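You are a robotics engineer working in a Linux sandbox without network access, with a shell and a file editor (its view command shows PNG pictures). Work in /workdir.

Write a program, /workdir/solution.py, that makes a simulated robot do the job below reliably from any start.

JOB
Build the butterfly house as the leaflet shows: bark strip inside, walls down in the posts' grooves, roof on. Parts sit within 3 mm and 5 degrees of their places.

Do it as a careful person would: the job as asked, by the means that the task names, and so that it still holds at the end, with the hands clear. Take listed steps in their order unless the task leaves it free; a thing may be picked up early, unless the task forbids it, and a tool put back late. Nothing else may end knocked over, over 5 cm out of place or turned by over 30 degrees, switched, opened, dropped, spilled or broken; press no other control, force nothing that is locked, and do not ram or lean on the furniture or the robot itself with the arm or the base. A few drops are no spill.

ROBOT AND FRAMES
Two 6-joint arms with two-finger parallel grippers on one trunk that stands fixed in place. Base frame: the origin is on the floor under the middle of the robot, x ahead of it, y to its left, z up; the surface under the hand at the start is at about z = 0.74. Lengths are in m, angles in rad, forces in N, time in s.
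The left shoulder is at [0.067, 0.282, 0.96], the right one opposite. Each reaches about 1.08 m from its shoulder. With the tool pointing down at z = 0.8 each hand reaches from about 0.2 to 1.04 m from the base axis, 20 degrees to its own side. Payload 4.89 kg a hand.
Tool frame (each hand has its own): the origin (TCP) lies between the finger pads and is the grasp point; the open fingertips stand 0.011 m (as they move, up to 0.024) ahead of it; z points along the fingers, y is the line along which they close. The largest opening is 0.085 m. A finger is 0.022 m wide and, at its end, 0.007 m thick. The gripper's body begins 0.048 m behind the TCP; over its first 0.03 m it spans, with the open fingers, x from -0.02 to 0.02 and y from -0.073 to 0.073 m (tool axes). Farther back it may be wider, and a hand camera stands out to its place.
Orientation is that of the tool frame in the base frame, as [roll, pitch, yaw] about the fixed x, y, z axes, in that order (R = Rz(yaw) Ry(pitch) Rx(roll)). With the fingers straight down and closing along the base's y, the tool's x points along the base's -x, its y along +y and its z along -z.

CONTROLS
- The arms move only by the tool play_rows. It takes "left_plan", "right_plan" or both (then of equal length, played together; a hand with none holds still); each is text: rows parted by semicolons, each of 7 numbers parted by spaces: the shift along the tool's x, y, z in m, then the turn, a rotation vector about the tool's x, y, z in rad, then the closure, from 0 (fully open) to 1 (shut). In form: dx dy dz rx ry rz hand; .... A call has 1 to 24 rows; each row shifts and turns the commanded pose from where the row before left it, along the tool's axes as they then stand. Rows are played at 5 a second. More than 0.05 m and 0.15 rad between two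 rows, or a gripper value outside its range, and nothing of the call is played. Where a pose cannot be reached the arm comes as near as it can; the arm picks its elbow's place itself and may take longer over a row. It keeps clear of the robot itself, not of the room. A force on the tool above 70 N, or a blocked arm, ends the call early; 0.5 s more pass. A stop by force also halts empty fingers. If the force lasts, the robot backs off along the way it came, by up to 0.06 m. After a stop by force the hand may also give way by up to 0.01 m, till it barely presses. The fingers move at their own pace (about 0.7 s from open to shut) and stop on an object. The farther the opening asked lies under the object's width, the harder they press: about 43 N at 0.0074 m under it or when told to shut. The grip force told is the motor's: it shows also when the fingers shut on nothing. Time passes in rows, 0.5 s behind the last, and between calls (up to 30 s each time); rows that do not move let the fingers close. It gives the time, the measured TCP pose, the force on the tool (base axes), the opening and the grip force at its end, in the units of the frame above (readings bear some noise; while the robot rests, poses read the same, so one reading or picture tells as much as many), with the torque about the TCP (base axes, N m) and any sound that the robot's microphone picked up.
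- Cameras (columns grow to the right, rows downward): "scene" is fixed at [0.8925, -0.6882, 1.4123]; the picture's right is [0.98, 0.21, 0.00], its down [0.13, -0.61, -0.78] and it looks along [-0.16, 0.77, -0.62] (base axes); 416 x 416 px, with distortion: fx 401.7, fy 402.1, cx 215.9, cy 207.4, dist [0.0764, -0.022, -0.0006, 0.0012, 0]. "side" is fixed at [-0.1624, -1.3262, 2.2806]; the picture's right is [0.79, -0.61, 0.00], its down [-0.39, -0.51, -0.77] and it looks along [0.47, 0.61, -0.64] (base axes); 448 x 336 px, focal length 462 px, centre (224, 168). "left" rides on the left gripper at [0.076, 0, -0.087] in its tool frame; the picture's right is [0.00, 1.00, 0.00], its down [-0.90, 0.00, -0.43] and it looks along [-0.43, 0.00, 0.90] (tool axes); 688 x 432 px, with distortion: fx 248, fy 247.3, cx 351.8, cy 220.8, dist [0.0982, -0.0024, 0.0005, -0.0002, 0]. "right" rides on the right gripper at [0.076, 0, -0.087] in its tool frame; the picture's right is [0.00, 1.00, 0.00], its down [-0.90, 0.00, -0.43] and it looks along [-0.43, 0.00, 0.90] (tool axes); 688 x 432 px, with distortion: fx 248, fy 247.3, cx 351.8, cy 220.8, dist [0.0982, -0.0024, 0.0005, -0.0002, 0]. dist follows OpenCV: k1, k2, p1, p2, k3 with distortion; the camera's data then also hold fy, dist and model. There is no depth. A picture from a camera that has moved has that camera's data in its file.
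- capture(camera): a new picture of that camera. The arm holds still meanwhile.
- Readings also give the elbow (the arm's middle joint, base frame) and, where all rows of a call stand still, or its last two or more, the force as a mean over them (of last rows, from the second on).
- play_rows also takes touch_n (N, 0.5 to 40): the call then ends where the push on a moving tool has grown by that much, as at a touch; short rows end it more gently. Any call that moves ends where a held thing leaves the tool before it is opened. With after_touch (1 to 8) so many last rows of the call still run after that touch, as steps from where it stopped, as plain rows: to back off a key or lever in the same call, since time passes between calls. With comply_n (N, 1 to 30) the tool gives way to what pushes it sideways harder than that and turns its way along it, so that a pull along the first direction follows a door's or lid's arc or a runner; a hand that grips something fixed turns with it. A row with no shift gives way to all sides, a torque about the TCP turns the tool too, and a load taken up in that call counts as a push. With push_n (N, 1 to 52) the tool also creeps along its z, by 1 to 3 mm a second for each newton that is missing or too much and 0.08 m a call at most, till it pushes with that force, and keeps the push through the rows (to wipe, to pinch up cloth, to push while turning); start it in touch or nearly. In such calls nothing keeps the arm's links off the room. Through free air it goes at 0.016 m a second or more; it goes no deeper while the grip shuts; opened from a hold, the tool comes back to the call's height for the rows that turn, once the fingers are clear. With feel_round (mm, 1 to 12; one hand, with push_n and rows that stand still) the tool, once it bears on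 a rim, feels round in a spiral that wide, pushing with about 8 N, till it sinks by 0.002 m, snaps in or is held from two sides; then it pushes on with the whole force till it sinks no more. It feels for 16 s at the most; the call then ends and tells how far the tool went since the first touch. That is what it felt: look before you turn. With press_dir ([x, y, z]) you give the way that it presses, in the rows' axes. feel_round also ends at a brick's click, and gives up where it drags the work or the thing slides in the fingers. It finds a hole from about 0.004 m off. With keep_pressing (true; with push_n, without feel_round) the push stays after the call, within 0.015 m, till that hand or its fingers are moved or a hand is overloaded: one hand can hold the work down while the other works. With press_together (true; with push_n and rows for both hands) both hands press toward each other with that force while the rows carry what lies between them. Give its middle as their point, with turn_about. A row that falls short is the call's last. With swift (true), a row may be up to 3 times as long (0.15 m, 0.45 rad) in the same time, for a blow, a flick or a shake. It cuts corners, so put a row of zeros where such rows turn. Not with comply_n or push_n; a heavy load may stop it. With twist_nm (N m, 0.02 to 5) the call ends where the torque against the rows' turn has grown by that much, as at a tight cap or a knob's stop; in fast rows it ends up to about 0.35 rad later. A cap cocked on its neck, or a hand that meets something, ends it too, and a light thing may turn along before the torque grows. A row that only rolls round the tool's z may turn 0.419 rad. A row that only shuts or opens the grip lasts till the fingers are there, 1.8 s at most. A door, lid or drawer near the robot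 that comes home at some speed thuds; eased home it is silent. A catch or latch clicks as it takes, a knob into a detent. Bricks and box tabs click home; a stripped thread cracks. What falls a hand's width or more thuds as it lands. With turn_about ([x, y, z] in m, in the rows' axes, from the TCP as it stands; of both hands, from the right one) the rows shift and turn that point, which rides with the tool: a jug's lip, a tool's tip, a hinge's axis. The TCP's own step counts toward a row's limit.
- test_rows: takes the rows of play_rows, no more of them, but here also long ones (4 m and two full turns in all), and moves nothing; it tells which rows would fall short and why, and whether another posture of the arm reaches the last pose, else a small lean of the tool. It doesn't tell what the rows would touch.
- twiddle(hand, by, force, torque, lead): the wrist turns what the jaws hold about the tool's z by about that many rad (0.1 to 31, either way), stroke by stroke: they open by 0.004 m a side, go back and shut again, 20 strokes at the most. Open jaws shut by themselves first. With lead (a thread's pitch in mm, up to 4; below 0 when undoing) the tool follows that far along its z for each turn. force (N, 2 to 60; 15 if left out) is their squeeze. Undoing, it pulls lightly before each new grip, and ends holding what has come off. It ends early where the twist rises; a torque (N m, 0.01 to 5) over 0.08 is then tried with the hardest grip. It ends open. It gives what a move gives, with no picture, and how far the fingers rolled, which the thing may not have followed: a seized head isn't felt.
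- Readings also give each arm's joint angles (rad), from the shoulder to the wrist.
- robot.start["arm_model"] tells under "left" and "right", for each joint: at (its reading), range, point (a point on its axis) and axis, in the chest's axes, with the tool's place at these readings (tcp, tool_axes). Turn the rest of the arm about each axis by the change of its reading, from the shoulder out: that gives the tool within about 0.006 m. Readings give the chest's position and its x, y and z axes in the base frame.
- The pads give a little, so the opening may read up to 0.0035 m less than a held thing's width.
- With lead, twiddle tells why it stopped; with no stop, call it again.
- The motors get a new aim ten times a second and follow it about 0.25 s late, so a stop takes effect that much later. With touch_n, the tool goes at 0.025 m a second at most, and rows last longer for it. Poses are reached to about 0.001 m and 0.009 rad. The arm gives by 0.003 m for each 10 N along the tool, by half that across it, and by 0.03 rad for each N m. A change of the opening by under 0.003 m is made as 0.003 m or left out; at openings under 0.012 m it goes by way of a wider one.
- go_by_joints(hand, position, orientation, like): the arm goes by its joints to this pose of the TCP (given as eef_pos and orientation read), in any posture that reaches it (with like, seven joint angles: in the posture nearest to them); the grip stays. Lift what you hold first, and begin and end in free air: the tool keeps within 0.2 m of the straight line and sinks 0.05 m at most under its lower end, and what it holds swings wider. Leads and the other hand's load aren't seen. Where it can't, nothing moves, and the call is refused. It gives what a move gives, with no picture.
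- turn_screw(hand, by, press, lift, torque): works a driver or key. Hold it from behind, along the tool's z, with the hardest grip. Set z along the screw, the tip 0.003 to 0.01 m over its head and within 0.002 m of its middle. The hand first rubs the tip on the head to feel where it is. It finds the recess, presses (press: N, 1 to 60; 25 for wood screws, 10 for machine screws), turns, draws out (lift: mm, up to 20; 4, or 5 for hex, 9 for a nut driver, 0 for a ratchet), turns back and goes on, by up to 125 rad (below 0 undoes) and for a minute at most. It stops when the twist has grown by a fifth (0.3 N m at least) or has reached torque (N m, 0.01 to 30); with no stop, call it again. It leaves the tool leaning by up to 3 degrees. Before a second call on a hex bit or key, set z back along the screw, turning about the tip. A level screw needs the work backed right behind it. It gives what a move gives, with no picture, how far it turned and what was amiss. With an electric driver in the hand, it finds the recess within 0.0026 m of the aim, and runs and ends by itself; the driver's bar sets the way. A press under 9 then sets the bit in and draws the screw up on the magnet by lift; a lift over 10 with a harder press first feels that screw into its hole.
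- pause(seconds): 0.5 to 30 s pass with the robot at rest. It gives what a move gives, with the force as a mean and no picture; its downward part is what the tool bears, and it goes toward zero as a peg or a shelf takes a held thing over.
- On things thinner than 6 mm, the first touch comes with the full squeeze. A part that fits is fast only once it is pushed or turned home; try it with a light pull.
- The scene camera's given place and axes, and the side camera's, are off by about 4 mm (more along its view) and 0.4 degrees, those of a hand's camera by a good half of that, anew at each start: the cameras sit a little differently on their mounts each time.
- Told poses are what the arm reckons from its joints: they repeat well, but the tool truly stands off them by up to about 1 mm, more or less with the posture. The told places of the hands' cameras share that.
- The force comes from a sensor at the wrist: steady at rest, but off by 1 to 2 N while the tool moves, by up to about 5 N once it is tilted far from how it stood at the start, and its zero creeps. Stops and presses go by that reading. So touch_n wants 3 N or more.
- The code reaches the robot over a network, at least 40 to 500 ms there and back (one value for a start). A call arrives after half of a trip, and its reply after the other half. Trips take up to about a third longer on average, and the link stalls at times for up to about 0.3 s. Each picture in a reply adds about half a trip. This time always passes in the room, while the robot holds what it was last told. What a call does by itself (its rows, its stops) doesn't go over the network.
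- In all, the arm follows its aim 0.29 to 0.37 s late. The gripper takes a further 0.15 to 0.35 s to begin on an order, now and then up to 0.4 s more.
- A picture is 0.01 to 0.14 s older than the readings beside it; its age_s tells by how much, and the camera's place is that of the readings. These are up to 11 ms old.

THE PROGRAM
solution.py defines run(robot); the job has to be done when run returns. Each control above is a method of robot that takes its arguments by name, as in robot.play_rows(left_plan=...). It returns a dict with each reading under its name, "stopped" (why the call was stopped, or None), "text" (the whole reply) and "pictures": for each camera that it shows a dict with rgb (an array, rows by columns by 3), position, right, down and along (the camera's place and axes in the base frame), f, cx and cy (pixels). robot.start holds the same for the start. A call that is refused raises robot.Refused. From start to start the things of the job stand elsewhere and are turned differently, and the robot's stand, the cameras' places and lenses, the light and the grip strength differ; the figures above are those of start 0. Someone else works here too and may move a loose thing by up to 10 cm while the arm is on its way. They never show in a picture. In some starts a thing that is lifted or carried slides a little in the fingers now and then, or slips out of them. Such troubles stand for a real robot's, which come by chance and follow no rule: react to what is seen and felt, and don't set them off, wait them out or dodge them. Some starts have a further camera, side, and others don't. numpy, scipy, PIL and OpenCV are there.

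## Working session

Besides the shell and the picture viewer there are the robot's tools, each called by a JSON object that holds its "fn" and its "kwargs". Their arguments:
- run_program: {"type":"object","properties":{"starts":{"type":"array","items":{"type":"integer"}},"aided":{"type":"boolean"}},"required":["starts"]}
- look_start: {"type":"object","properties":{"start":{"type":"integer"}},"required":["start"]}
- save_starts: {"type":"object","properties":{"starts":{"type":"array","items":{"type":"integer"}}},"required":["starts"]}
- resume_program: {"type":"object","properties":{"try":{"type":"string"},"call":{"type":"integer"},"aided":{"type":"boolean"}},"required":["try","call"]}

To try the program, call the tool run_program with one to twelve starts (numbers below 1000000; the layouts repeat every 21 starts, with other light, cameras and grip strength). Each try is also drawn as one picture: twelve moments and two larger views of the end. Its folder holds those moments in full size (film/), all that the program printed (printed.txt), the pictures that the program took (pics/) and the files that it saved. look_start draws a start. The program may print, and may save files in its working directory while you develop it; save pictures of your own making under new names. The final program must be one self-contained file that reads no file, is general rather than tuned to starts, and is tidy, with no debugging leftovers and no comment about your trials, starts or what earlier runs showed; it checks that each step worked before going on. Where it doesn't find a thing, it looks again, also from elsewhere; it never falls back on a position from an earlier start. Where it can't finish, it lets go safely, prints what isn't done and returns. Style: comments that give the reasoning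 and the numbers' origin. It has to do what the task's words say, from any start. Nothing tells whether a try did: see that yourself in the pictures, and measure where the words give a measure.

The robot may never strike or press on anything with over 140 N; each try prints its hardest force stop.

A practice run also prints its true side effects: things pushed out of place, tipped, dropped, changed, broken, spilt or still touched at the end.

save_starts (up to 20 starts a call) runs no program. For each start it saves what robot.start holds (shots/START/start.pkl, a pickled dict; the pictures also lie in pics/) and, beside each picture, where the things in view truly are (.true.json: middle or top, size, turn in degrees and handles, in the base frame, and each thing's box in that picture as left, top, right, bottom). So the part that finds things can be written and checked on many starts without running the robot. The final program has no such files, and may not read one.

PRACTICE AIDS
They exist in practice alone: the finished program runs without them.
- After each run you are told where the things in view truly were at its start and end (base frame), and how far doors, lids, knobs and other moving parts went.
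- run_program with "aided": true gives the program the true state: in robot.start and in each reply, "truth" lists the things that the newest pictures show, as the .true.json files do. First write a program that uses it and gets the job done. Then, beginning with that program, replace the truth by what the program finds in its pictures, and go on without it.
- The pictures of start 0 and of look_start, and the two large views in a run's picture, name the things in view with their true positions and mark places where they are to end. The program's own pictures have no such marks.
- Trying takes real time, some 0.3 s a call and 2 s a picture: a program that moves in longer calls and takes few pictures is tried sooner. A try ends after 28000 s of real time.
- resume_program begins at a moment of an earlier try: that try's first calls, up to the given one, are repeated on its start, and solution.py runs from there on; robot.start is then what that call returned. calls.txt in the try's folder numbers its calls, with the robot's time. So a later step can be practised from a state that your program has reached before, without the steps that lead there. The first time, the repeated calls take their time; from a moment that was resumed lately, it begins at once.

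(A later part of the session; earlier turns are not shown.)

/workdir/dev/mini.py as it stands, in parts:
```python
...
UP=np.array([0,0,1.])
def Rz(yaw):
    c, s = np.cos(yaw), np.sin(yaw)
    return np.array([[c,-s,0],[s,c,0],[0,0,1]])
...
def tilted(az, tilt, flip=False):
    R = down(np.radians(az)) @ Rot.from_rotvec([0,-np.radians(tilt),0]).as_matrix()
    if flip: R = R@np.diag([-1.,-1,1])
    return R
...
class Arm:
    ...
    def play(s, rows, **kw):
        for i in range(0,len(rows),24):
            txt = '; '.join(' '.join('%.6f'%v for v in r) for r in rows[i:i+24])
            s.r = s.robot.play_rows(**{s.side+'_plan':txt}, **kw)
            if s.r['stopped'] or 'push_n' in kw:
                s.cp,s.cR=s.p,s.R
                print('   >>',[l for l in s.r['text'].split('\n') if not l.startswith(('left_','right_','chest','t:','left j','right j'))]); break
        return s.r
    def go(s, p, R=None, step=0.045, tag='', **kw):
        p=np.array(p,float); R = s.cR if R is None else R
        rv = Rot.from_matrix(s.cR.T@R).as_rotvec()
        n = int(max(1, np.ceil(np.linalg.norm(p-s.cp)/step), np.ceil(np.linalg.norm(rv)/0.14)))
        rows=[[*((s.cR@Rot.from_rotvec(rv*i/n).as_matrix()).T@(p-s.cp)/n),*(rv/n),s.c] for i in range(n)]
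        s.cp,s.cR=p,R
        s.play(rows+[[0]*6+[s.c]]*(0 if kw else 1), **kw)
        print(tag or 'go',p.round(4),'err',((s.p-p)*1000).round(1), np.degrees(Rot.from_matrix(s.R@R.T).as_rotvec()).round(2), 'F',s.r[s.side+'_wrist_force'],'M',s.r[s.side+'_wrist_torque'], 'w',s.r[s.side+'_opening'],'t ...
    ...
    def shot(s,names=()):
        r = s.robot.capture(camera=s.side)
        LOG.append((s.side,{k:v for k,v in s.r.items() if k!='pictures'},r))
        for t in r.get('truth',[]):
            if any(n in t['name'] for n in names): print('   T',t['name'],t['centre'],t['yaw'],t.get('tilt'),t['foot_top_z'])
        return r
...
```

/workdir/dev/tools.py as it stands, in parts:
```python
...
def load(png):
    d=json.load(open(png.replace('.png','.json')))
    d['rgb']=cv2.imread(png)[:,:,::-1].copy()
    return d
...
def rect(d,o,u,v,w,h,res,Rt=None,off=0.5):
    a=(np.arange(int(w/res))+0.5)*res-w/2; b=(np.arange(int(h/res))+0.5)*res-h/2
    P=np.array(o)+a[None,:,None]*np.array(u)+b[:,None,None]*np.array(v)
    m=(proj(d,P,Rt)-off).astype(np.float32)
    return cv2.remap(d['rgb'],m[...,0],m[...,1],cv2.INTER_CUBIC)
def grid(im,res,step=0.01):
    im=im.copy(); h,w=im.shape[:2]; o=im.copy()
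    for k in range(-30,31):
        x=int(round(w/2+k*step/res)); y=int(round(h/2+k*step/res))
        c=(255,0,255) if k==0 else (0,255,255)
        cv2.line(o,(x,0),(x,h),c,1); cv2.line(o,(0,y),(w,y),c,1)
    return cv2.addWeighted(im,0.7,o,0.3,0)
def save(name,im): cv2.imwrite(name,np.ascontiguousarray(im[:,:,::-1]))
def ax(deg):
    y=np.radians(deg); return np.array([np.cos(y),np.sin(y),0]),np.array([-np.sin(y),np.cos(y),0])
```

{"fn": "run_program", "kwargs": {"starts": [8], "aided": true}}

```text
start 8: the program ran to its end; ended at 103 s after 96 calls; force stops 0; side effects: none; picture: runs/008_start8/film.png
truly, at the start (base frame, m): cedar floor board middle [0.769, -0.032, 0.75], turned 77.0 degrees; grooved post middle [0.915, 0.354, 0.822], turned 106.0 degrees; grooved post middle [0.93, 0.301, 0.822], turned -164.0 degrees; grooved post middle [0.945, 0.248, 0.822], turned 106.0 degrees; grooved post middle [0.96, 0.195, 0.822], turned 16.0 degrees; bark strip middle [0.839, 0.141, 0.792], turned -143.0 degrees; yellow wall panel middle [0.692, -0.246, 0.807], turned -85.0 degrees; green wall panel middle [0.703, -0.365, 0.807], turned -85.0 degrees; green wall panel middle [0.802, -0.236, 0.807], turned -85.0 degrees; blue wall panel middle [0.812, -0.356, 0.807], turned -85.0 degrees; red roof middle [0.738, 0.299, 0.778], turned -107.0 degrees; wall holder middle [0.752, -0.301, 0.755], turned -85.0 degrees; leaflet middle [1.096, -0.173, 0.873], turned -84.0 degrees
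truly, at the end (base frame, m): cedar floor board middle [0.77, -0.032, 0.75], turned 77.0 degrees; grooved post middle [0.915, 0.354, 0.822], turned 106.0 degrees; grooved post middle [0.93, 0.301, 0.822], turned -164.0 degrees; grooved post middle [0.945, 0.248, 0.822], turned 106.0 degrees; grooved post middle [0.779, -0.08, 0.772], turned 105.0 degrees; bark strip middle [0.77, -0.032, 0.797], turned -103.0 degrees; yellow wall panel middle [0.692, -0.246, 0.807], turned -85.0 degrees; green wall panel middle [0.703, -0.365, 0.807], turned -85.0 degrees; green wall panel middle [0.802, -0.236, 0.807], turned -85.0 degrees; blue wall panel middle [0.812, -0.356, 0.807], turned -85.0 degrees; red roof middle [0.738, 0.299, 0.778], turned -107.0 degrees; wall holder middle [0.752, -0.301, 0.755], turned -85.0 degrees; leaflet middle [1.096, -0.173, 0.873], turned -84.0 degrees; post holder middle [0.946, 0.243, 0.755], turned -74.0 degrees

go [ 0.7144 -0.0674  0.884 ] err [ 0.5  0.2 -0.1] [-0.27  0.28 -0.27] F [1.2, -1.1, 1.4] M [0.15, 0.25, 0.1] w 0.024 t 89.9
go [ 0.7142 -0.0684  0.884 ] err [ 0.3  0.5 -0.2] [-0.27  0.28 -0.27] F [1.7, -1.3, 1.5] M [0.19, 0.34, 0.1] w 0.024 t 91.1
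   >> ["stopped in row 1 (left hand): the force on the tool changed by as much as was asked; the commanded pose now lies on the row's line, as far along as the tool got"]
probe [0, -3] [ 0.7142 -0.0684  0.86  ] err [ 0.4  0.2 21.9] [-0.27  0.28 -0.27] F [2.0, -2.3, 3.2] M [0.3, 0.38, 0.16] w 0.024 t 92.4
   T cedar floor board [0.77, -0.032, 0.75] 77.0 0 [0.74, 0.76]
go [ 0.7142 -0.0684  0.884 ] err [ 0.4 -0.  -0.3] [ 0.08 -0.45  0.31] F [2.4, -2.6, 1.1] M [0.33, 0.39, 0.19] w 0.024 t 93.9
go [ 0.7149 -0.0654  0.884 ] err [ 0.1  0.  -0.3] [ 0.08 -0.45  0.31] F [1.4, -1.6, 2.1] M [0.23, 0.32, 0.12] w 0.024 t 95.2
   >> ["stopped in row 1 (left hand): the force on the tool changed by as much as was asked; the commanded pose now lies on the row's line, as far along as the tool got"]
probe [0, 0] [ 0.7149 -0.0654  0.86  ] err [ 0.  -0.2 21.3] [ 0.08 -0.45  0.31] F [1.8, -2.1, 4.2] M [0.29, 0.42, 0.16] w 0.024 t 96.4
   T cedar floor board [0.77, -0.032, 0.75] 77.0 0 [0.74, 0.76]
go [ 0.7149 -0.0654  0.884 ] err [0.2 0.  0.6] [-0.3   0.16  0.24] F [1.5, -1.9, 2.1] M [0.27, 0.35, 0.15] w 0.024 t 98.0
   >> ["stopped in row 1 (left hand): the force on the tool changed by as much as was asked; the commanded pose now lies on the row's line, as far along as the tool got"]
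go [ 0.7149 -0.0654  0.86  ] err [ 0.3  0.  21.4] [-0.25  0.15  0.27] F [2.1, -2.1, 3.7] M [0.27, 0.38, 0.13] w 0.024 t 99.2
grip 0.04 0.04 0.0 [2.2, -1.5, 1.8]
   T grooved post [0.915, 0.354, 0.822] 106.0 0 [0.755, 0.89]
   T grooved post [0.93, 0.301, 0.822] -164.0 0 [0.755, 0.89]
   T grooved post [0.945, 0.248, 0.822] 106.0 0 [0.755, 0.89]
   T grooved post [0.779, -0.08, 0.772] 105.0 90 [0.76, 0.784]
   T post holder [0.946, 0.243, 0.755] -74.0 0 [0.74, 0.77]
go [ 0.6909 -0.0596  0.9247] err [-0.4  0.3 -0.3] [-0.05  0.01 -0.54] F [2.3, -1.7, 2.3] M [0.24, 0.43, 0.11] w 0.04 t 102.8
   T cedar floor board [0.77, -0.032, 0.75] 77.0 0 [0.74, 0.76]
   T grooved post [0.915, 0.354, 0.822] 106.0 0 [0.755, 0.89]
   T grooved post [0.93, 0.301, 0.822] -164.0 0 [0.755, 0.89]
   T grooved post [0.945, 0.248, 0.822] 106.0 0 [0.755, 0.89]
   T grooved post [0.779, -0.08, 0.772] 105.0 90 [0.76, 0.784]
   T post holder [0.946, 0.243, 0.755] -74.0 0 [0.74, 0.77]
```

```bash
cd /workdir; cat $(ls -d runs/* | tail -1)/printed.txt | grep -v '^go.*0.884'
```

```text
grip 0.04 0.04 0.1 [0.1, 0.1, 0.1]
go [0.839 0.141 0.95 ] err [0.2 0.1 0. ] [-0.02 -0.01 -0.12] F [1.2, -0.1, 0.5] M [0.02, 0.17, 0.0] w 0.04 t 4.7
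go [0.839 0.141 0.88 ] err [0.  0.4 0.2] [-0.07 -0.05 -0.18] F [1.4, -0.6, 1.4] M [0.09, 0.2, 0.0] w 0.04 t 6.5
go [0.839 0.141 0.83 ] err [0.1 0.4 0.1] [-0.07 -0.05 -0.18] F [0.4, 0.0, 1.4] M [0.02, 0.06, 0.01] w 0.04 t 8.2
grip 0 0.012 43.0 [0.3, 0.2, 1.1]
   T bark strip [0.839, 0.141, 0.793] -143.0 0 [0.74, 0.845]
go [0.839 0.141 0.88 ] err [0.3 0.4 0.3] [-0.02 -0.01 -0.18] F [0.4, -0.8, 0.1] M [0.12, 0.05, -0.02] w 0.012 t 12.1
   T bark strip [0.839, 0.141, 0.842] -143.0 0 [0.79, 0.895]
go [0.839 0.141 0.98 ] err [0.2 0.6 0. ] [-0.07 -0.05 -0.18] F [1.1, 1.1, -0.1] M [-0.15, 0.17, -0.01] w 0.012 t 14.0
go [ 0.769 -0.032  0.95 ] err [0.7 0.3 0.3] [-0.26  0.15 -0.  ] F [0.8, 0.4, 0.1] M [-0.05, 0.13, -0.01] w 0.012 t 16.1
go [ 0.769 -0.032  0.854] err [0.5 0.4 0.3] [-0.26  0.15 -0.12] F [1.4, 0.4, 0.7] M [-0.06, 0.19, 0.02] w 0.012 t 17.7
   T cedar floor board [0.769, -0.032, 0.75] 77.0 0 [0.74, 0.76]
   T bark strip [0.769, -0.032, 0.816] -103.0 0 [0.764, 0.869]
   >> ["stopped in row 1 (left hand): the force on the tool changed by as much as was asked; the commanded pose now lies on the row's line, as far along as the tool got"]
go [ 0.769 -0.032  0.83 ] err [ 0.5  0.7 18.2] [-0.26  0.15 -0.12] F [0.7, 0.4, -0.2] M [-0.04, 0.09, -0.01] w 0.012 t 19.4
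   T cedar floor board [0.769, -0.032, 0.75] 77.0 0 [0.74, 0.76]
   T bark strip [0.769, -0.032, 0.811] -103.0 0 [0.758, 0.863]
grip 0.03 0.0296 0.0 [0.8, -0.3, 0.0]
go [ 0.7695 -0.0313  0.9682] err [-1.  -0.8  0.3] [ 0.5  -0.12  0.  ] F [0.8, -0.8, 0.4] M [0.13, 0.12, -0.01] w 0.0296 t 23.0
   T cedar floor board [0.769, -0.032, 0.75] 77.0 0 [0.74, 0.76]
   T bark strip [0.769, -0.032, 0.797] -103.0 0 [0.745, 0.85]
grip 0.04 0.0397 0.1 [0.9, -0.5, 0.1]
go [0.9119 0.1812 0.9616] err [-0.9 -0.   1.7] [ 0.26 -0.25  0.12] F [-0.2, -1.8, 2.5] M [0.15, 0.12, 0.13] w 0.0397 t 27.8
go [0.9408 0.1895 0.9096] err [-1.3  0.4  1.8] [ 0.26 -0.25  0.18] F [0.8, -0.8, 2.0] M [0.05, 0.21, 0.09] w 0.0397 t 29.5
go [0.96  0.195 0.875] err [-1.3  0.   2. ] [ 0.26 -0.25  0.18] F [0.2, -1.4, 2.8] M [0.1, 0.18, 0.12] w 0.0397 t 31.1
grip 0 0.024 42.4 [0.3, -2.5, 2.9]
   T grooved post [0.915, 0.354, 0.822] 106.0 0 [0.755, 0.89]
   T grooved post [0.93, 0.301, 0.822] -164.0 0 [0.755, 0.89]
   T grooved post [0.945, 0.248, 0.822] 106.0 0 [0.755, 0.89]
   T grooved post [0.96, 0.195, 0.823] 16.0 0 [0.755, 0.89]
   T post holder [0.946, 0.243, 0.755] -74.0 0 [0.74, 0.77]
go [0.96  0.195 0.905] err [-1.3  0.1  2. ] [ 0.26 -0.25  0.24] F [0.7, -1.0, 2.0] M [0.06, 0.21, 0.1] w 0.024 t 34.8
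   T grooved post [0.915, 0.354, 0.822] 106.0 0 [0.755, 0.89]
   T grooved post [0.93, 0.301, 0.822] -164.0 0 [0.755, 0.89]
   T grooved post [0.945, 0.248, 0.822] 106.0 0 [0.755, 0.89]
   T grooved post [0.96, 0.196, 0.853] 16.0 0 [0.785, 0.92]
   T post holder [0.946, 0.243, 0.755] -74.0 0 [0.74, 0.77]
go [0.9   0.175 0.975] err [-1.6 -0.7  1.3] [ 0.26 -0.25  0.24] F [0.7, -0.7, 1.2] M [0.06, 0.16, 0.08] w 0.024 t 36.7
go [ 0.7149 -0.0654  0.99  ] err [-0.4 -1.6  0. ] [ 0.14 -0.17  0.19] F [2.4, -1.5, 2.7] M [0.24, 0.5, 0.09] w 0.024 t 39.2
   T cedar floor board [0.769, -0.032, 0.75] 77.0 0 [0.74, 0.76]
   T grooved post [0.915, 0.354, 0.822] 106.0 0 [0.755, 0.89]
   T grooved post [0.93, 0.301, 0.822] -164.0 0 [0.755, 0.89]
   T grooved post [0.945, 0.248, 0.822] 106.0 0 [0.755, 0.89]
   T grooved post [0.716, -0.066, 0.83] -13.0 0 [0.762, 0.897]
   T post holder [0.946, 0.243, 0.755] -74.0 0 [0.74, 0.77]
   >> ["stopped in row 1 (left hand): the force on the tool changed by as much as was asked; the commanded pose now lies on the row's line, as far along as the tool got"]
probe [0, 0] [ 0.7149 -0.0654  0.86  ] err [ 0.  -0.9 20.1] [ 0.18 -0.01  0.31] F [2.3, -0.6, 0.9] M [0.09, 0.36, 0.02] w 0.024 t 43.7
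   T cedar floor board [0.769, -0.032, 0.75] 77.0 0 [0.74, 0.76]
   >> ["stopped in row 1 (left hand): the force on the tool changed by as much as was asked; the commanded pose now lies on the row's line, as far along as the tool got"]
probe [1, 0] [ 0.7158 -0.0657  0.86  ] err [-0.2 -0.1 20.5] [ 0.17 -0.06  0.31] F [2.9, -1.6, 1.4] M [0.2, 0.44, 0.08] w 0.024 t 47.8
   T cedar floor board [0.769, -0.032, 0.75] 77.0 0 [0.74, 0.76]
   >> ["stopped in row 1 (left hand): the force on the tool changed by as much as was asked; the commanded pose now lies on the row's line, as far along as the tool got"]
probe [2, 0] [ 0.7168 -0.0659  0.86  ] err [-0.3 -0.2 21.4] [ 0.15 -0.12 -0.21] F [2.3, -1.8, 1.2] M [0.24, 0.39, 0.12] w 0.024 t 51.8
   T cedar floor board [0.77, -0.032, 0.75] 77.0 0 [0.74, 0.76]
   >> ["stopped in row 1 (left hand): the force on the tool changed by as much as was asked; the commanded pose now lies on the row's line, as far along as the tool got"]
probe [3, 0] [ 0.7178 -0.0661  0.86  ] err [ 0.8  0.1 22. ] [-0.38  0.01 -0.3 ] F [1.7, -2.6, 1.8] M [0.33, 0.23, 0.18] w 0.024 t 55.9
   T cedar floor board [0.77, -0.032, 0.75] 77.0 0 [0.74, 0.76]
   >> ["stopped in row 1 (left hand): the force on the tool changed by as much as was asked; the commanded pose now lies on the row's line, as far along as the tool got"]
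probe [-1, 0] [ 0.7139 -0.0652  0.86  ] err [ 0.1  0.7 21.6] [ 0.1  -0.34  0.31] F [3.0, -1.9, 3.6] M [0.19, 0.42, 0.12] w 0.024 t 59.9
   T cedar floor board [0.77, -0.032, 0.75] 77.0 0 [0.74, 0.76]
   >> ["stopped in row 1 (left hand): the force on the tool changed by as much as was asked; the commanded pose now lies on the row's line, as far along as the tool got"]
probe [-2, 0] [ 0.7129 -0.065   0.86  ] err [ 0.1 -0.5 21.7] [ 0.25  0.27 -0.15] F [1.8, -1.9, 2.8] M [0.22, 0.29, 0.15] w 0.024 t 64.0
   T cedar floor board [0.77, -0.032, 0.75] 77.0 0 [0.74, 0.76]
   >> ["stopped in row 1 (left hand): the force on the tool changed by as much as was asked; the commanded pose now lies on the row's line, as far along as the tool got"]
probe [-3, 0] [ 0.7119 -0.0648  0.86  ] err [-0.6 -0.  22. ] [-0.36 -0.11 -0.27] F [2.5, -2.1, 3.5] M [0.28, 0.42, 0.12] w 0.024 t 68.1
   T cedar floor board [0.77, -0.032, 0.75] 77.0 0 [0.74, 0.76]
   >> ["stopped in row 1 (left hand): the force on the tool changed by as much as was asked; the commanded pose now lies on the row's line, as far along as the tool got"]
probe [0, 1] [ 0.7151 -0.0645  0.86  ] err [ 0.   0.1 22. ] [0.22 0.16 0.25] F [2.1, -1.6, 3.0] M [0.2, 0.29, 0.09] w 0.024 t 72.1
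   T cedar floor board [0.77, -0.032, 0.75] 77.0 0 [0.74, 0.76]
   >> ["stopped in row 1 (left hand): the force on the tool changed by as much as was asked; the commanded pose now lies on the row's line, as far along as the tool got"]
probe [0, 2] [ 0.7153 -0.0635  0.86  ] err [ 0.3 -0.  21.9] [0.22 0.16 0.19] F [1.7, -1.6, 2.7] M [0.21, 0.28, 0.11] w 0.024 t 76.2
   T cedar floor board [0.77, -0.032, 0.75] 77.0 0 [0.74, 0.76]
   >> ["stopped in row 1 (left hand): the force on the tool changed by as much as was asked; the commanded pose now lies on the row's line, as far along as the tool got"]
probe [0, 3] [ 0.7155 -0.0625  0.86  ] err [-0.6  0.1 21.9] [-0.39 -0.23 -0.27] F [1.9, -1.3, 3.5] M [0.19, 0.37, 0.09] w 0.024 t 80.2
   T cedar floor board [0.77, -0.032, 0.75] 77.0 0 [0.74, 0.76]
   >> ["stopped in row 1 (left hand): the force on the tool changed by as much as was asked; the commanded pose now lies on the row's line, as far along as the tool got"]
probe [0, -1] [ 0.7146 -0.0664  0.86  ] err [ 0.5 -0.4 21.6] [0.19 0.05 0.31] F [3.1, -1.1, 2.8] M [0.14, 0.42, 0.06] w 0.024 t 84.3
   T cedar floor board [0.77, -0.032, 0.75] 77.0 0 [0.74, 0.76]
   >> ["stopped in row 1 (left hand): the force on the tool changed by as much as was asked; the commanded pose now lies on the row's line, as far along as the tool got"]
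probe [0, -2] [ 0.7144 -0.0674  0.86  ] err [-0.7 -0.  21.5] [ 0.19  0.05 -0.21] F [2.2, -1.1, 3.6] M [0.15, 0.43, 0.06] w 0.024 t 88.3
   T cedar floor board [0.77, -0.032, 0.75] 77.0 0 [0.74, 0.76]
   >> ["stopped in row 1 (left hand): the force on the tool changed by as much as was asked; the commanded pose now lies on the row's line, as far along as the tool got"]
probe [0, -3] [ 0.7142 -0.0684  0.86  ] err [ 0.4  0.2 21.9] [-0.27  0.28 -0.27] F [2.0, -2.3, 3.2] M [0.3, 0.38, 0.16] w 0.024 t 92.4
   T cedar floor board [0.77, -0.032, 0.75] 77.0 0 [0.74, 0.76]
   >> ["stopped in row 1 (left hand): the force on the tool changed by as much as was asked; the commanded pose now lies on the row's line, as far along as the tool got"]
probe [0, 0] [ 0.7149 -0.0654  0.86  ] err [ 0.  -0.2 21.3] [ 0.08 -0.45  0.31] F [1.8, -2.1, 4.2] M [0.29, 0.42, 0.16] w 0.024 t 96.4
   T cedar floor board [0.77, -0.032, 0.75] 77.0 0 [0.74, 0.76]
   >> ["stopped in row 1 (left hand): the force on the tool changed by as much as was asked; the commanded pose now lies on the row's line, as far along as the tool got"]
go [ 0.7149 -0.0654  0.86  ] err [ 0.3  0.  21.4] [-0.25  0.15  0.27] F [2.1, -2.1, 3.7] M [0.27, 0.38, 0.13] w 0.024 t 99.2
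grip 0.04 0.04 0.0 [2.2, -1.5, 1.8]
   T grooved post [0.915, 0.354, 0.822] 106.0 0 [0.755, 0.89]
   T grooved post [0.93, 0.301, 0.822] -164.0 0 [0.755, 0.89]
   T grooved post [0.945, 0.248, 0.822] 106.0 0 [0.755, 0.89]
   T grooved post [0.779, -0.08, 0.772] 105.0 90 [0.76, 0.784]
   T post holder [0.946, 0.243, 0.755] -74.0 0 [0.74, 0.77]
go [ 0.6909 -0.0596  0.9247] err [-0.4  0.3 -0.3] [-0.05  0.01 -0.54] F [2.3, -1.7, 2.3] M [0.24, 0.43, 0.11] w 0.04 t 102.8
   T cedar floor board [0.77, -0.032, 0.75] 77.0 0 [0.74, 0.76]
   T grooved post [0.915, 0.354, 0.822] 106.0 0 [0.755, 0.89]
   T grooved post [0.93, 0.301, 0.822] -164.0 0 [0.755, 0.89]
   T grooved post [0.945, 0.248, 0.822] 106.0 0 [0.755, 0.89]
   T grooved post [0.779, -0.08, 0.772] 105.0 90 [0.76, 0.784]
   T post holder [0.946, 0.243, 0.755] -74.0 0 [0.74, 0.77]
```

```bash
cd /workdir; python3 -c "
import cv2,glob,numpy as np
fs=sorted(f for f in glob.glob('runs/008_start8/pics/*.png') if '000' not in f);print([f[-12:-9] for f in fs])
ims=[cv2.imread(fs[i]) for i in (2,4,5,8,10,12,13,14)]
cv2.imwrite('tmp/a.png',np.vstack([np.hstack(ims[i:i+2]) for i in range(0,8,2)]))
"
```

```text
['003', '006', '008', '010', '013', '018', '020', '024', '027', '030', '032', '034', '037', '042', '045', '050', '055', '059', '064', '069', '074', '078', '083', '088', '093', '097', '102', '107', '112', '114']
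```

View /workdir/tmp/a.png

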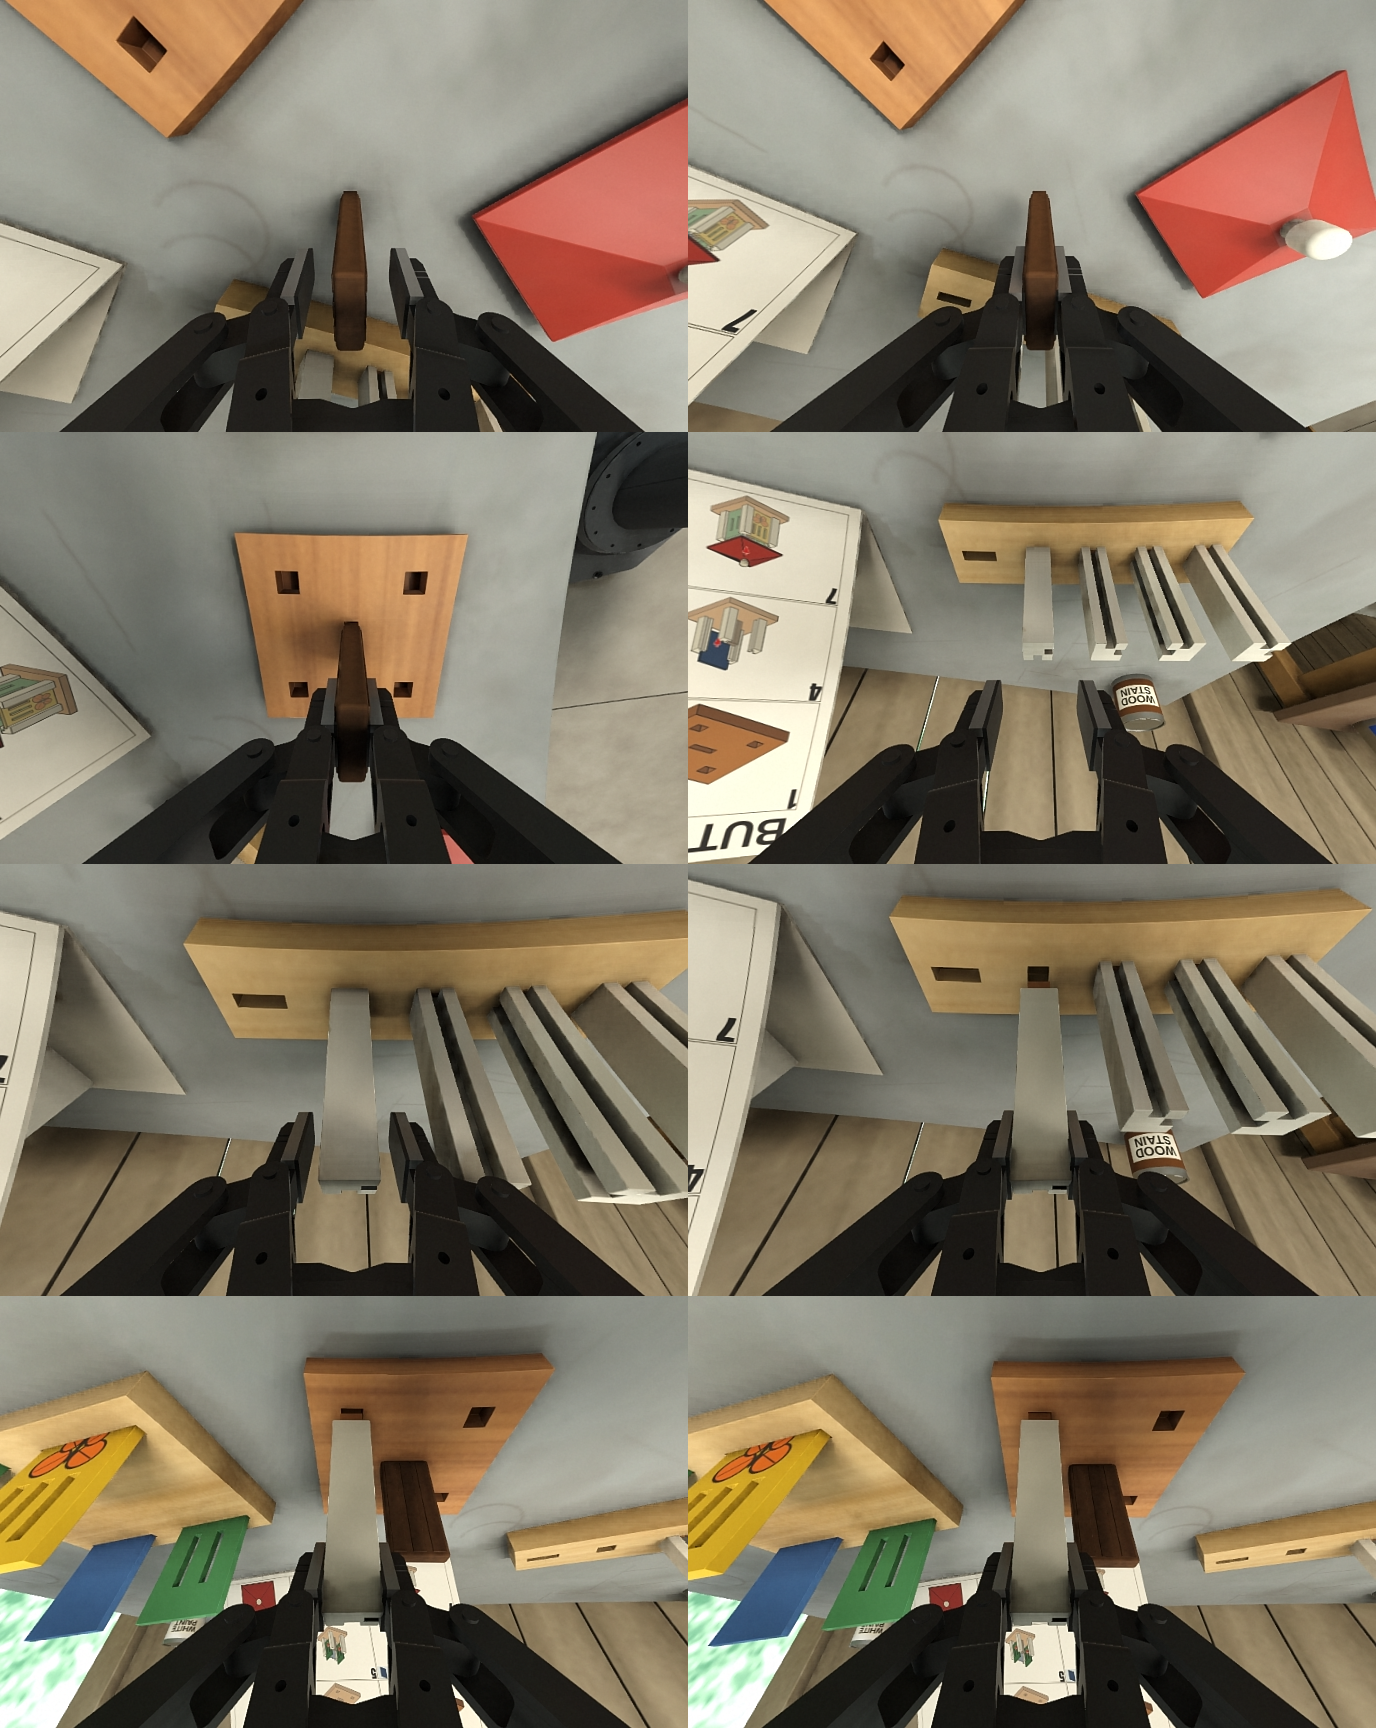

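```bash
cd /workdir; python3 -c "
import sys; sys.path.insert(0,'dev')
from tools import *
R='runs/008_start8/pics/'
def crop(f,x,y,w=60): 
    c=load(f)['rgb'][y-w//2:y+w//2,x-w//2:x+w//2]
    c=(255*(c/255.)**0.7).astype(np.uint8)
    return cv2.resize(c,(480,480),interpolation=cv2.INTER_CUBIC)
a=[crop(R+'037_left.png',351,120),crop(R+'042_left.png',351,120),crop(R+'045_left.png',351,120)]
u,v=ax(16)
a+=[grid(rect(load(R+'027_left.png'),[0.96,0.195,0.89],v,u,0.04,0.04,0.04/480),0.04/480,0.005)]
u,v=ax(16)
a+=[grid(rect(load('runs/004_start8/pics/016_left.png'),[0.93,0.301,0.89],v,u,0.04,0.04,0.04/480),0.04/480,0.005)]
a+=[grid(rect(load(R+'027_left.png'),np.array([0.945,0.248,0.87])-u*0.012,v,[0,0,1],0.06,0.06,0.06/480),0.06/480,0.005)]
u,v=ax(37)
a+=[grid(rect(load(R+'008_left.png'),np.array([0.839,0.141,0.76])-u*0.016,v,[0,0,1],0.06,0.06,0.06/480),0.06/480,0.005)]
a+=[grid(rect(load('runs/004_start8/pics/029_left.png'),np.array([0.839,0.141,0.76])+v*0.005,u,[0,0,1],0.06,0.06,0.06/480),0.06/480,0.005)]
a+=[grid(rect(load('runs/004_start8/pics/039_left.png'),np.array([0.839,0.141,0.76])+v*0.005,u,[0,0,1],0.06,0.06,0.06/480),0.06/480,0.005)]
save('tmp/a.png',np.vstack([np.hstack(a[i:i+3]) for i in (0,3,6)]))
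"
```

```text
(no output)
```

View /workdir/tmp/a.png

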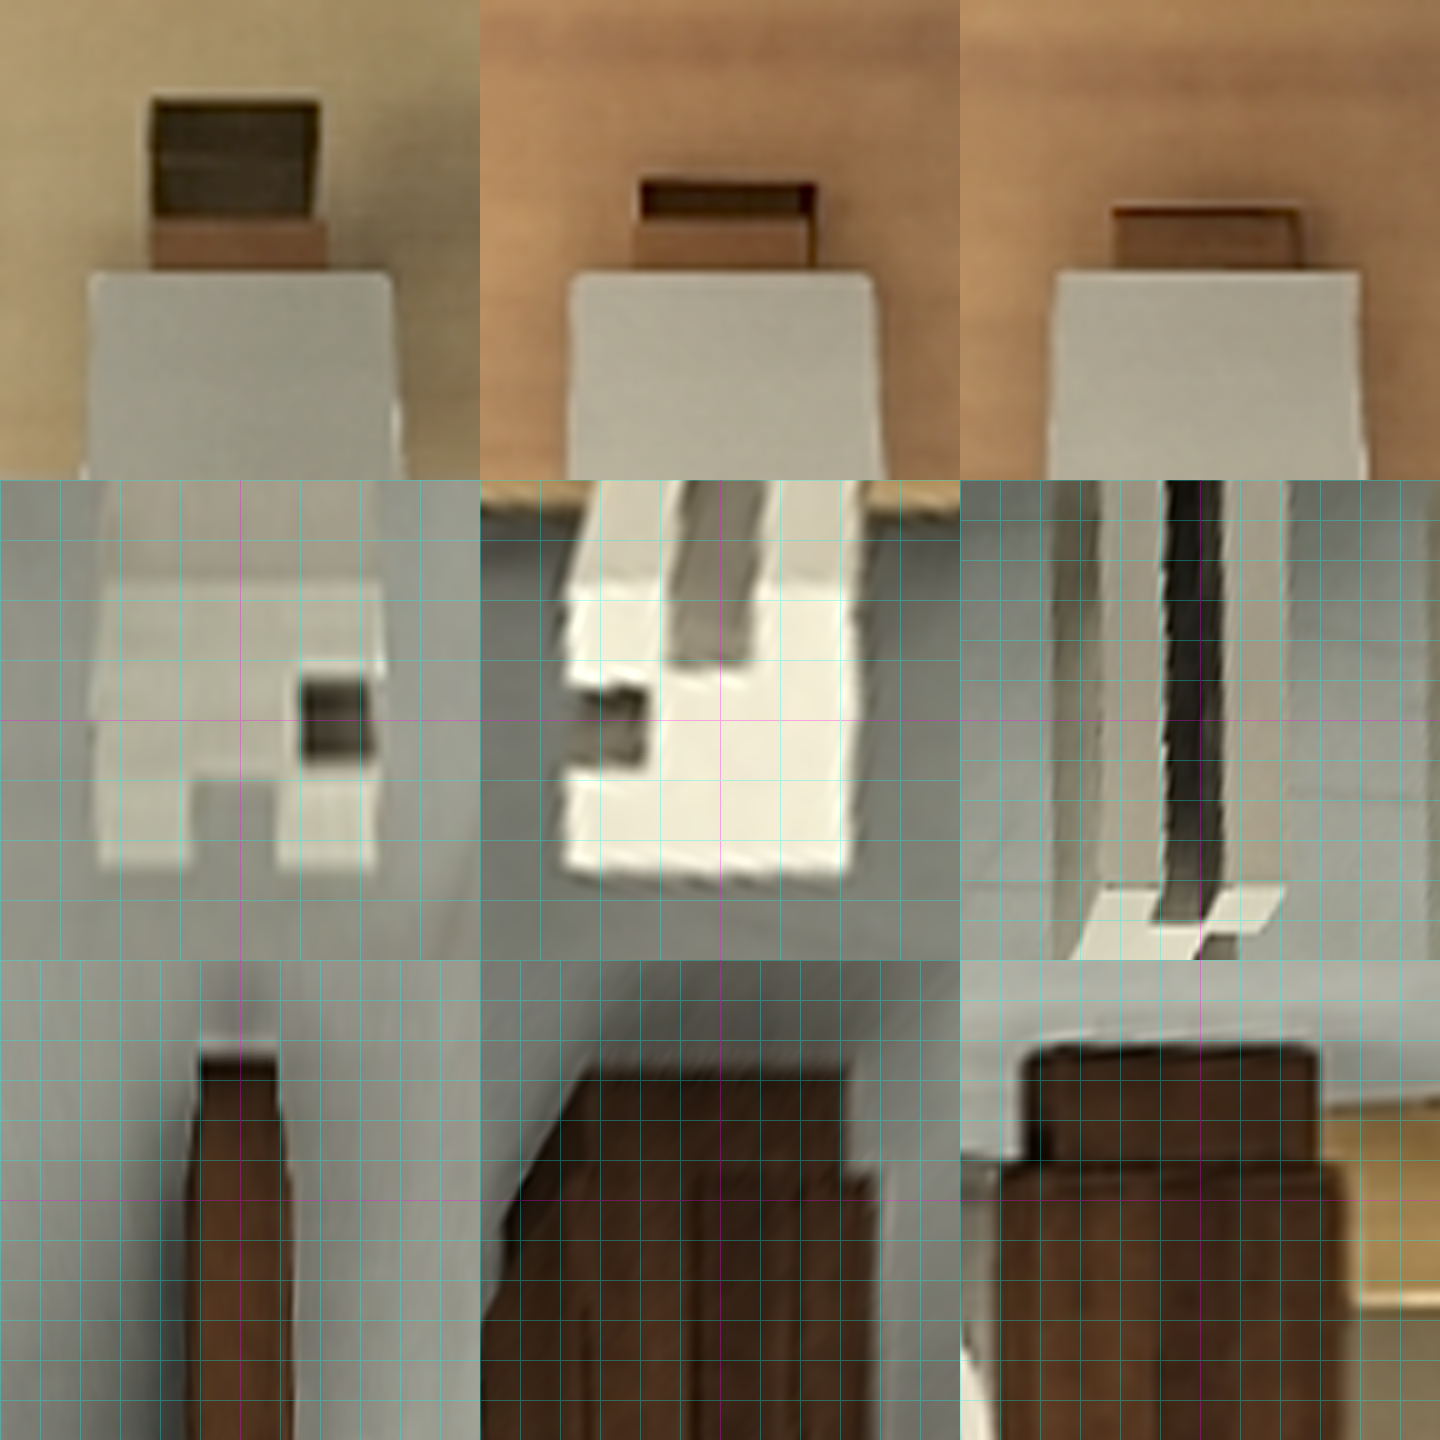

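```bash
cd /workdir; sed -n 34,42p runs/008_start8/calls.txt; cat dev/mini.py > solution.py; cat >> solution.py <<'EOF'
def run(robot):
    L=Arm(robot,'left')
    B=np.array([0.769,-0.032,0.76]); by=-13.3
    R=tilted(by,30); H=B+Rz(np.radians(by))@[-0.045,-0.045,0.122]
    for d in ([0,0],[1,0],[0,-1],[-1.5,1.5],[2,2],[0,0]):
        Q=H+Rz(np.radians(by))@[d[0]/1000,d[1]/1000,0]
        L.go(Q+UP*0.003,R,tag='--- %s'%d)
        t0=L.r['t']
        L.play([[0]*6+[L.c]]*3,push_n=10,feel_round=4,press_dir=list(R.T@-UP))
        print('  ->',((L.p-H)*1000).round(1),np.degrees(Rot.from_matrix(L.R@R.T).as_rotvec()).round(2),L.r['left_wrist_force'],L.r['left_wrist_torque'],L.r['t']-t0, L.r['stopped'])
        r=L.shot(['floor']); print([t for t in r['truth'] if 'post' in t['name'] and t['centre'][1]<0.1])
        L.go(L.p+UP*0.02,R); L.shot(['floor'])
    print(L.r.keys())
EOF
```

```text
34 40.8 s play_rows
35 41.0 s capture
36 42.4 s play_rows
37 43.7 s play_rows
38 43.8 s capture
39 45.2 s play_rows
40 46.5 s play_rows
41 47.8 s play_rows
42 47.9 s capture
```

{"fn": "resume_program", "kwargs": {"try": "runs/008_start8", "call": 34, "aided": true}}

```text
start 8: the program ran to its end; ended at 124 s after 30 calls; force stops 0; side effects: house post is still touched; picture: runs/009_start8/film.png
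truly, at the start (base frame, m): cedar floor board middle [0.769, -0.032, 0.75], turned 77.0 degrees; grooved post middle [0.915, 0.354, 0.822], turned 106.0 degrees; grooved post middle [0.93, 0.301, 0.822], turned -164.0 degrees; grooved post middle [0.945, 0.248, 0.822], turned 106.0 degrees; grooved post middle [0.96, 0.195, 0.822], turned 16.0 degrees; bark strip middle [0.839, 0.141, 0.792], turned -143.0 degrees; yellow wall panel middle [0.692, -0.246, 0.807], turned -85.0 degrees; green wall panel middle [0.703, -0.365, 0.807], turned -85.0 degrees; green wall panel middle [0.802, -0.236, 0.807], turned -85.0 degrees; blue wall panel middle [0.812, -0.356, 0.807], turned -85.0 degrees; red roof middle [0.738, 0.299, 0.778], turned -107.0 degrees; wall holder middle [0.752, -0.301, 0.755], turned -85.0 degrees; leaflet middle [1.096, -0.173, 0.873], turned -84.0 degrees
truly, at the end (base frame, m): cedar floor board middle [0.762, -0.033, 0.75], turned 76.0 degrees; grooved post middle [0.915, 0.354, 0.822], turned 106.0 degrees; grooved post middle [0.93, 0.301, 0.822], turned -164.0 degrees; grooved post middle [0.945, 0.248, 0.822], turned 106.0 degrees; grooved post middle [0.712, -0.068, 0.839], turned -14.0 degrees; bark strip middle [0.762, -0.033, 0.797], turned -104.0 degrees; yellow wall panel middle [0.692, -0.246, 0.807], turned -85.0 degrees; green wall panel middle [0.703, -0.365, 0.807], turned -85.0 degrees; green wall panel middle [0.802, -0.236, 0.807], turned -85.0 degrees; blue wall panel middle [0.812, -0.356, 0.807], turned -85.0 degrees; red roof middle [0.738, 0.299, 0.778], turned -107.0 degrees; wall holder middle [0.752, -0.301, 0.755], turned -85.0 degrees; leaflet middle [1.096, -0.173, 0.873], turned -84.0 degrees; post holder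 middle [0.946, 0.243, 0.755], turned -74.0 degrees
d [0.765, -0.033, 0.75] 76.0 0 [0.74, 0.76]
[{'name': 'grooved post', 'centre': [0.712, -0.066, 0.813], 'size': [0.024, 0.024, 0.135], 'yaw': -14.0, 'tilt': 1, 'foot_top_z': [0.745, 0.881]}]
go [ 0.7114 -0.0665  0.8865] err [ 0.3 -0.6  0.3] [-0.03  0.22 -0.07] F [3.2, -1.8, 0.9] M [0.26, 0.47, 0.1] w 0.024 t 87.8
   T cedar floor board [0.765, -0.033, 0.75] 76.0 0 [0.74, 0.76]
--- [2, 2] [ 0.7173 -0.064   0.885 ] err [ 0.4 -0.  -0.2] [-0.03  0.22 -0.07] F [1.9, -1.9, 1.8] M [0.26, 0.37, 0.12] w 0.024 t 89.3
   >> ['the left tool went since the first touch: [-0.0001, 0.0005, -0.0003]']
  -> [ 2.3  1.8 -0.9] [-0.49 -0.2  -0.96] [0.8, -4.1, 10.5] [-0.02, 0.45, 0.11] 17.700000000000003 None
   T cedar floor board [0.765, -0.033, 0.75] 76.0 0 [0.74, 0.76]
[{'name': 'grooved post', 'centre': [0.717, -0.063, 0.828], 'size': [0.024, 0.024, 0.135], 'yaw': -14.0, 'tilt': 2, 'foot_top_z': [0.76, 0.896]}]
go [ 0.7172 -0.0636  0.9011] err [ 0.3  1.5 -4.8] [0.66 0.06 0.73] F [2.9, -2.1, 1.6] M [0.28, 0.48, 0.14] w 0.024 t 108.5
   T cedar floor board [0.765, -0.033, 0.75] 76.0 0 [0.74, 0.76]
--- [0, 0] [ 0.7149 -0.0654  0.885 ] err [ 0.3  1.6 -3.7] [ 0.63 -0.05  0.73] F [1.8, -1.5, 4.0] M [0.23, 0.32, 0.12] w 0.024 t 110.0
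   >> ['the left tool went since the first touch: [-0.0021, -0.005, -0.0086]', 'stopped in row 3 (left hand): it sank and bears again, or is held from two sides; the commanded pose is now the measured one']
  -> [-2.1 -3.3 -9.3] [ 0.82  0.72 -0.93] [1.8, -1.0, 4.3] [0.1, 0.31, 0.08] 12.599999999999994 stopped in row 3 (left hand): it sank and bears again, or is held from two sides; the commanded pose is now the measured one
   T cedar floor board [0.762, -0.033, 0.75] 76.0 0 [0.74, 0.76]
[{'name': 'grooved post', 'centre': [0.711, -0.067, 0.819], 'size': [0.024, 0.024, 0.135], 'yaw': -14.0, 'tilt': 5, 'foot_top_z': [0.751, 0.888]}]
go [ 0.7128 -0.0687  0.8927] err [0.  0.3 0. ] [-0.03 -0.02 -0.22] F [1.7, -1.7, 1.2] M [0.22, 0.31, 0.11] w 0.024 t 124.1
   T cedar floor board [0.762, -0.033, 0.75] 76.0 0 [0.74, 0.76]
dict_keys(['stopped', 'text', 't', 'left_eef_pos', 'left_orientation', 'left_wrist_force', 'left_wrist_torque', 'left_opening', 'left_grasp_force', 'left_joint angles', 'left_elbow', 'right_eef_pos', 'right_orientation', 'right_wrist_force', 'right_wrist_torque', 'right_opening', 'right_grasp_force', 'right_joint angles', 'right_elbow', "left joints allow a turn about the tool's z of", 'chest position', 'chest axes', 'truth', 'pictures'])
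```

```bash
cd /workdir; head -30 runs/009_start8/printed.txt | cut -c1-260
```

```text
--- [0, 0] [ 0.7149 -0.0654  0.885 ] err [ 0.1 -0.7 -0.6] [ 0.16 -0.12  0.31] F [1.1, -2.2, 2.8] M [0.32, 0.34, 0.18] w 0.024 t 42.1
   >> ['the left tool went since the first touch: [0.0003, -0.0005, -0.0136]', 'stopped in row 3 (left hand): it sank and bears again, or is held from two sides; the commanded pose is now the measured one']
  -> [ -0.1  -1.1 -15.1] [-0.03 -0.49 -0.15] [2.6, -1.6, 3.1] [0.18, 0.41, 0.09] 3.3999999999999986 stopped in row 3 (left hand): it sank and bears again, or is held from two sides; the commanded pose is now the measured one
   T cedar floor board [0.77, -0.033, 0.75] 77.0 0 [0.74, 0.76]
[{'name': 'grooved post', 'centre': [0.716, -0.066, 0.813], 'size': [0.024, 0.024, 0.135], 'yaw': -14.0, 'tilt': 0, 'foot_top_z': [0.745, 0.88]}]
go [ 0.7148 -0.0665  0.8869] err [-0.1 -0.3  0.1] [ 0.18 -0.01 -0.1 ] F [2.2, -1.3, 1.2] M [0.18, 0.37, 0.07] w 0.024 t 47.0
   T cedar floor board [0.77, -0.033, 0.75] 77.0 0 [0.74, 0.76]
--- [1, 0] [ 0.7158 -0.0657  0.885 ] err [ 0.2 -0.3 -0.2] [ 0.18 -0.01 -0.1 ] F [1.5, -1.6, 1.7] M [0.23, 0.3, 0.12] w 0.024 t 48.5
   >> ['the left tool went since the first touch: [-0.0006, -0.0002, -0.0003]']
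  -> [  0.7  -0.4 -15.2] [-0.14 -0.7  -0.58] [5.3, -0.7, 10.9] [0.26, 0.03, 0.2] 18.700000000000003 None
   T cedar floor board [0.772, -0.032, 0.75] 76.0 0 [0.74, 0.76]
[{'name': 'grooved post', 'centre': [0.717, -0.066, 0.812], 'size': [0.024, 0.024, 0.135], 'yaw': -14.0, 'tilt': 0, 'foot_top_z': [0.745, 0.88]}]
go [ 0.7156 -0.0658  0.8868] err [-1.6  0.3 -4.8] [0.28 0.85 0.48] F [2.4, -1.7, 1.3] M [0.23, 0.41, 0.1] w 0.024 t 68.7
   T cedar floor board [0.768, -0.032, 0.75] 76.0 0 [0.74, 0.76]
--- [0, -1] [ 0.7146 -0.0664  0.885 ] err [-0.8 -0.1 -4. ] [0.32 0.79 0.39] F [3.1, -1.2, 3.7] M [0.32, 0.37, 0.11] w 0.024 t 70.3
   >> ['the left tool went since the first touch: [-0.0009, 0.0011, -0.0136]', 'stopped in row 3 (left hand): it sank and bears again, or is held from two sides; the commanded pose is now the measured one']
  -> [ -1.8   0.1 -15. ] [-0.16  0.72 -0.67] [2.9, -2.1, 4.2] [0.35, 0.49, 0.14] 3.700000000000003 stopped in row 3 (left hand): it sank and bears again, or is held from two sides; the commanded pose is now the measured one
   T cedar floor board [0.767, -0.033, 0.75] 76.0 0 [0.74, 0.76]
[{'name': 'grooved post', 'centre': [0.713, -0.065, 0.813], 'size': [0.024, 0.024, 0.135], 'yaw': -14.0, 'tilt': 1, 'foot_top_z': [0.745, 0.881]}]
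go [ 0.7131 -0.0653  0.887 ] err [ 0.2  0.3 -0.3] [ 0.12  0.18 -0.15] F [2.1, -1.1, 1.4] M [0.15, 0.37, 0.06] w 0.024 t 75.6
   T cedar floor board [0.767, -0.032, 0.75] 76.0 0 [0.74, 0.76]
--- [-1.5, 1.5] [ 0.7137 -0.0636  0.885 ] err [-0.1  0.5 -0.6] [ 0.12  0.18 -0.15] F [2.6, -2.3, 1.6] M [0.31, 0.44, 0.15] w 0.024 t 77.1
   >> ['the left tool went since the first touch: [-0.0022, -0.0033, -0.015]', 'stopped in row 3 (left hand): it sank and bears again, or is held from two sides; the commanded pose is now the measured one']
  -> [ -3.5  -1.1 -15.5] [-0.24 -0.26 -0.07] [2.4, -1.2, 3.1] [0.17, 0.36, 0.1] 9.100000000000009 stopped in row 3 (left hand): it sank and bears again, or is held from two sides; the commanded pose is now the measured one
   T cedar floor board [0.765, -0.033, 0.75] 76.0 0 [0.74, 0.76]
[{'name': 'grooved post', 'centre': [0.712, -0.066, 0.813], 'size': [0.024, 0.024, 0.135], 'yaw': -14.0, 'tilt': 1, 'foot_top_z': [0.745, 0.881]}]
go [ 0.7114 -0.0665  0.8865] err [ 0.3 -0.6  0.3] [-0.03  0.22 -0.07] F [3.2, -1.8, 0.9] M [0.26, 0.47, 0.1] w 0.024 t 87.8
   T cedar floor board [0.765, -0.033, 0.75] 76.0 0 [0.74, 0.76]
--- [2, 2] [ 0.7173 -0.064   0.885 ] err [ 0.4 -0.  -0.2] [-0.03  0.22 -0.07] F [1.9, -1.9, 1.8] M [0.26, 0.37, 0.12] w 0.024 t 89.3
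   >> ['the left tool went since the first touch: [-0.0001, 0.0005, -0.0003]']
```

```bash
cd /workdir; cat dev/mini.py > solution.py; cat >> solution.py <<'EOF'
def run(robot):
    L=Arm(robot,'right')
    rng=np.random.default_rng(0)
    out=[]
    P=np.array([0.7,-0.1,0.99]); R=tilted(35,25)
    for k in range(90):
        p=P+rng.uniform(-0.002,0.002,3); Rk=Rot.from_rotvec(rng.uniform(-0.015,0.015,3)).as_matrix()@R
        L.go(p,Rk); out.append((p,Rk,L.p,L.R))
    pickle.dump(out,open('log.pkl','wb'))
EOF
```

```text
(no output)
```

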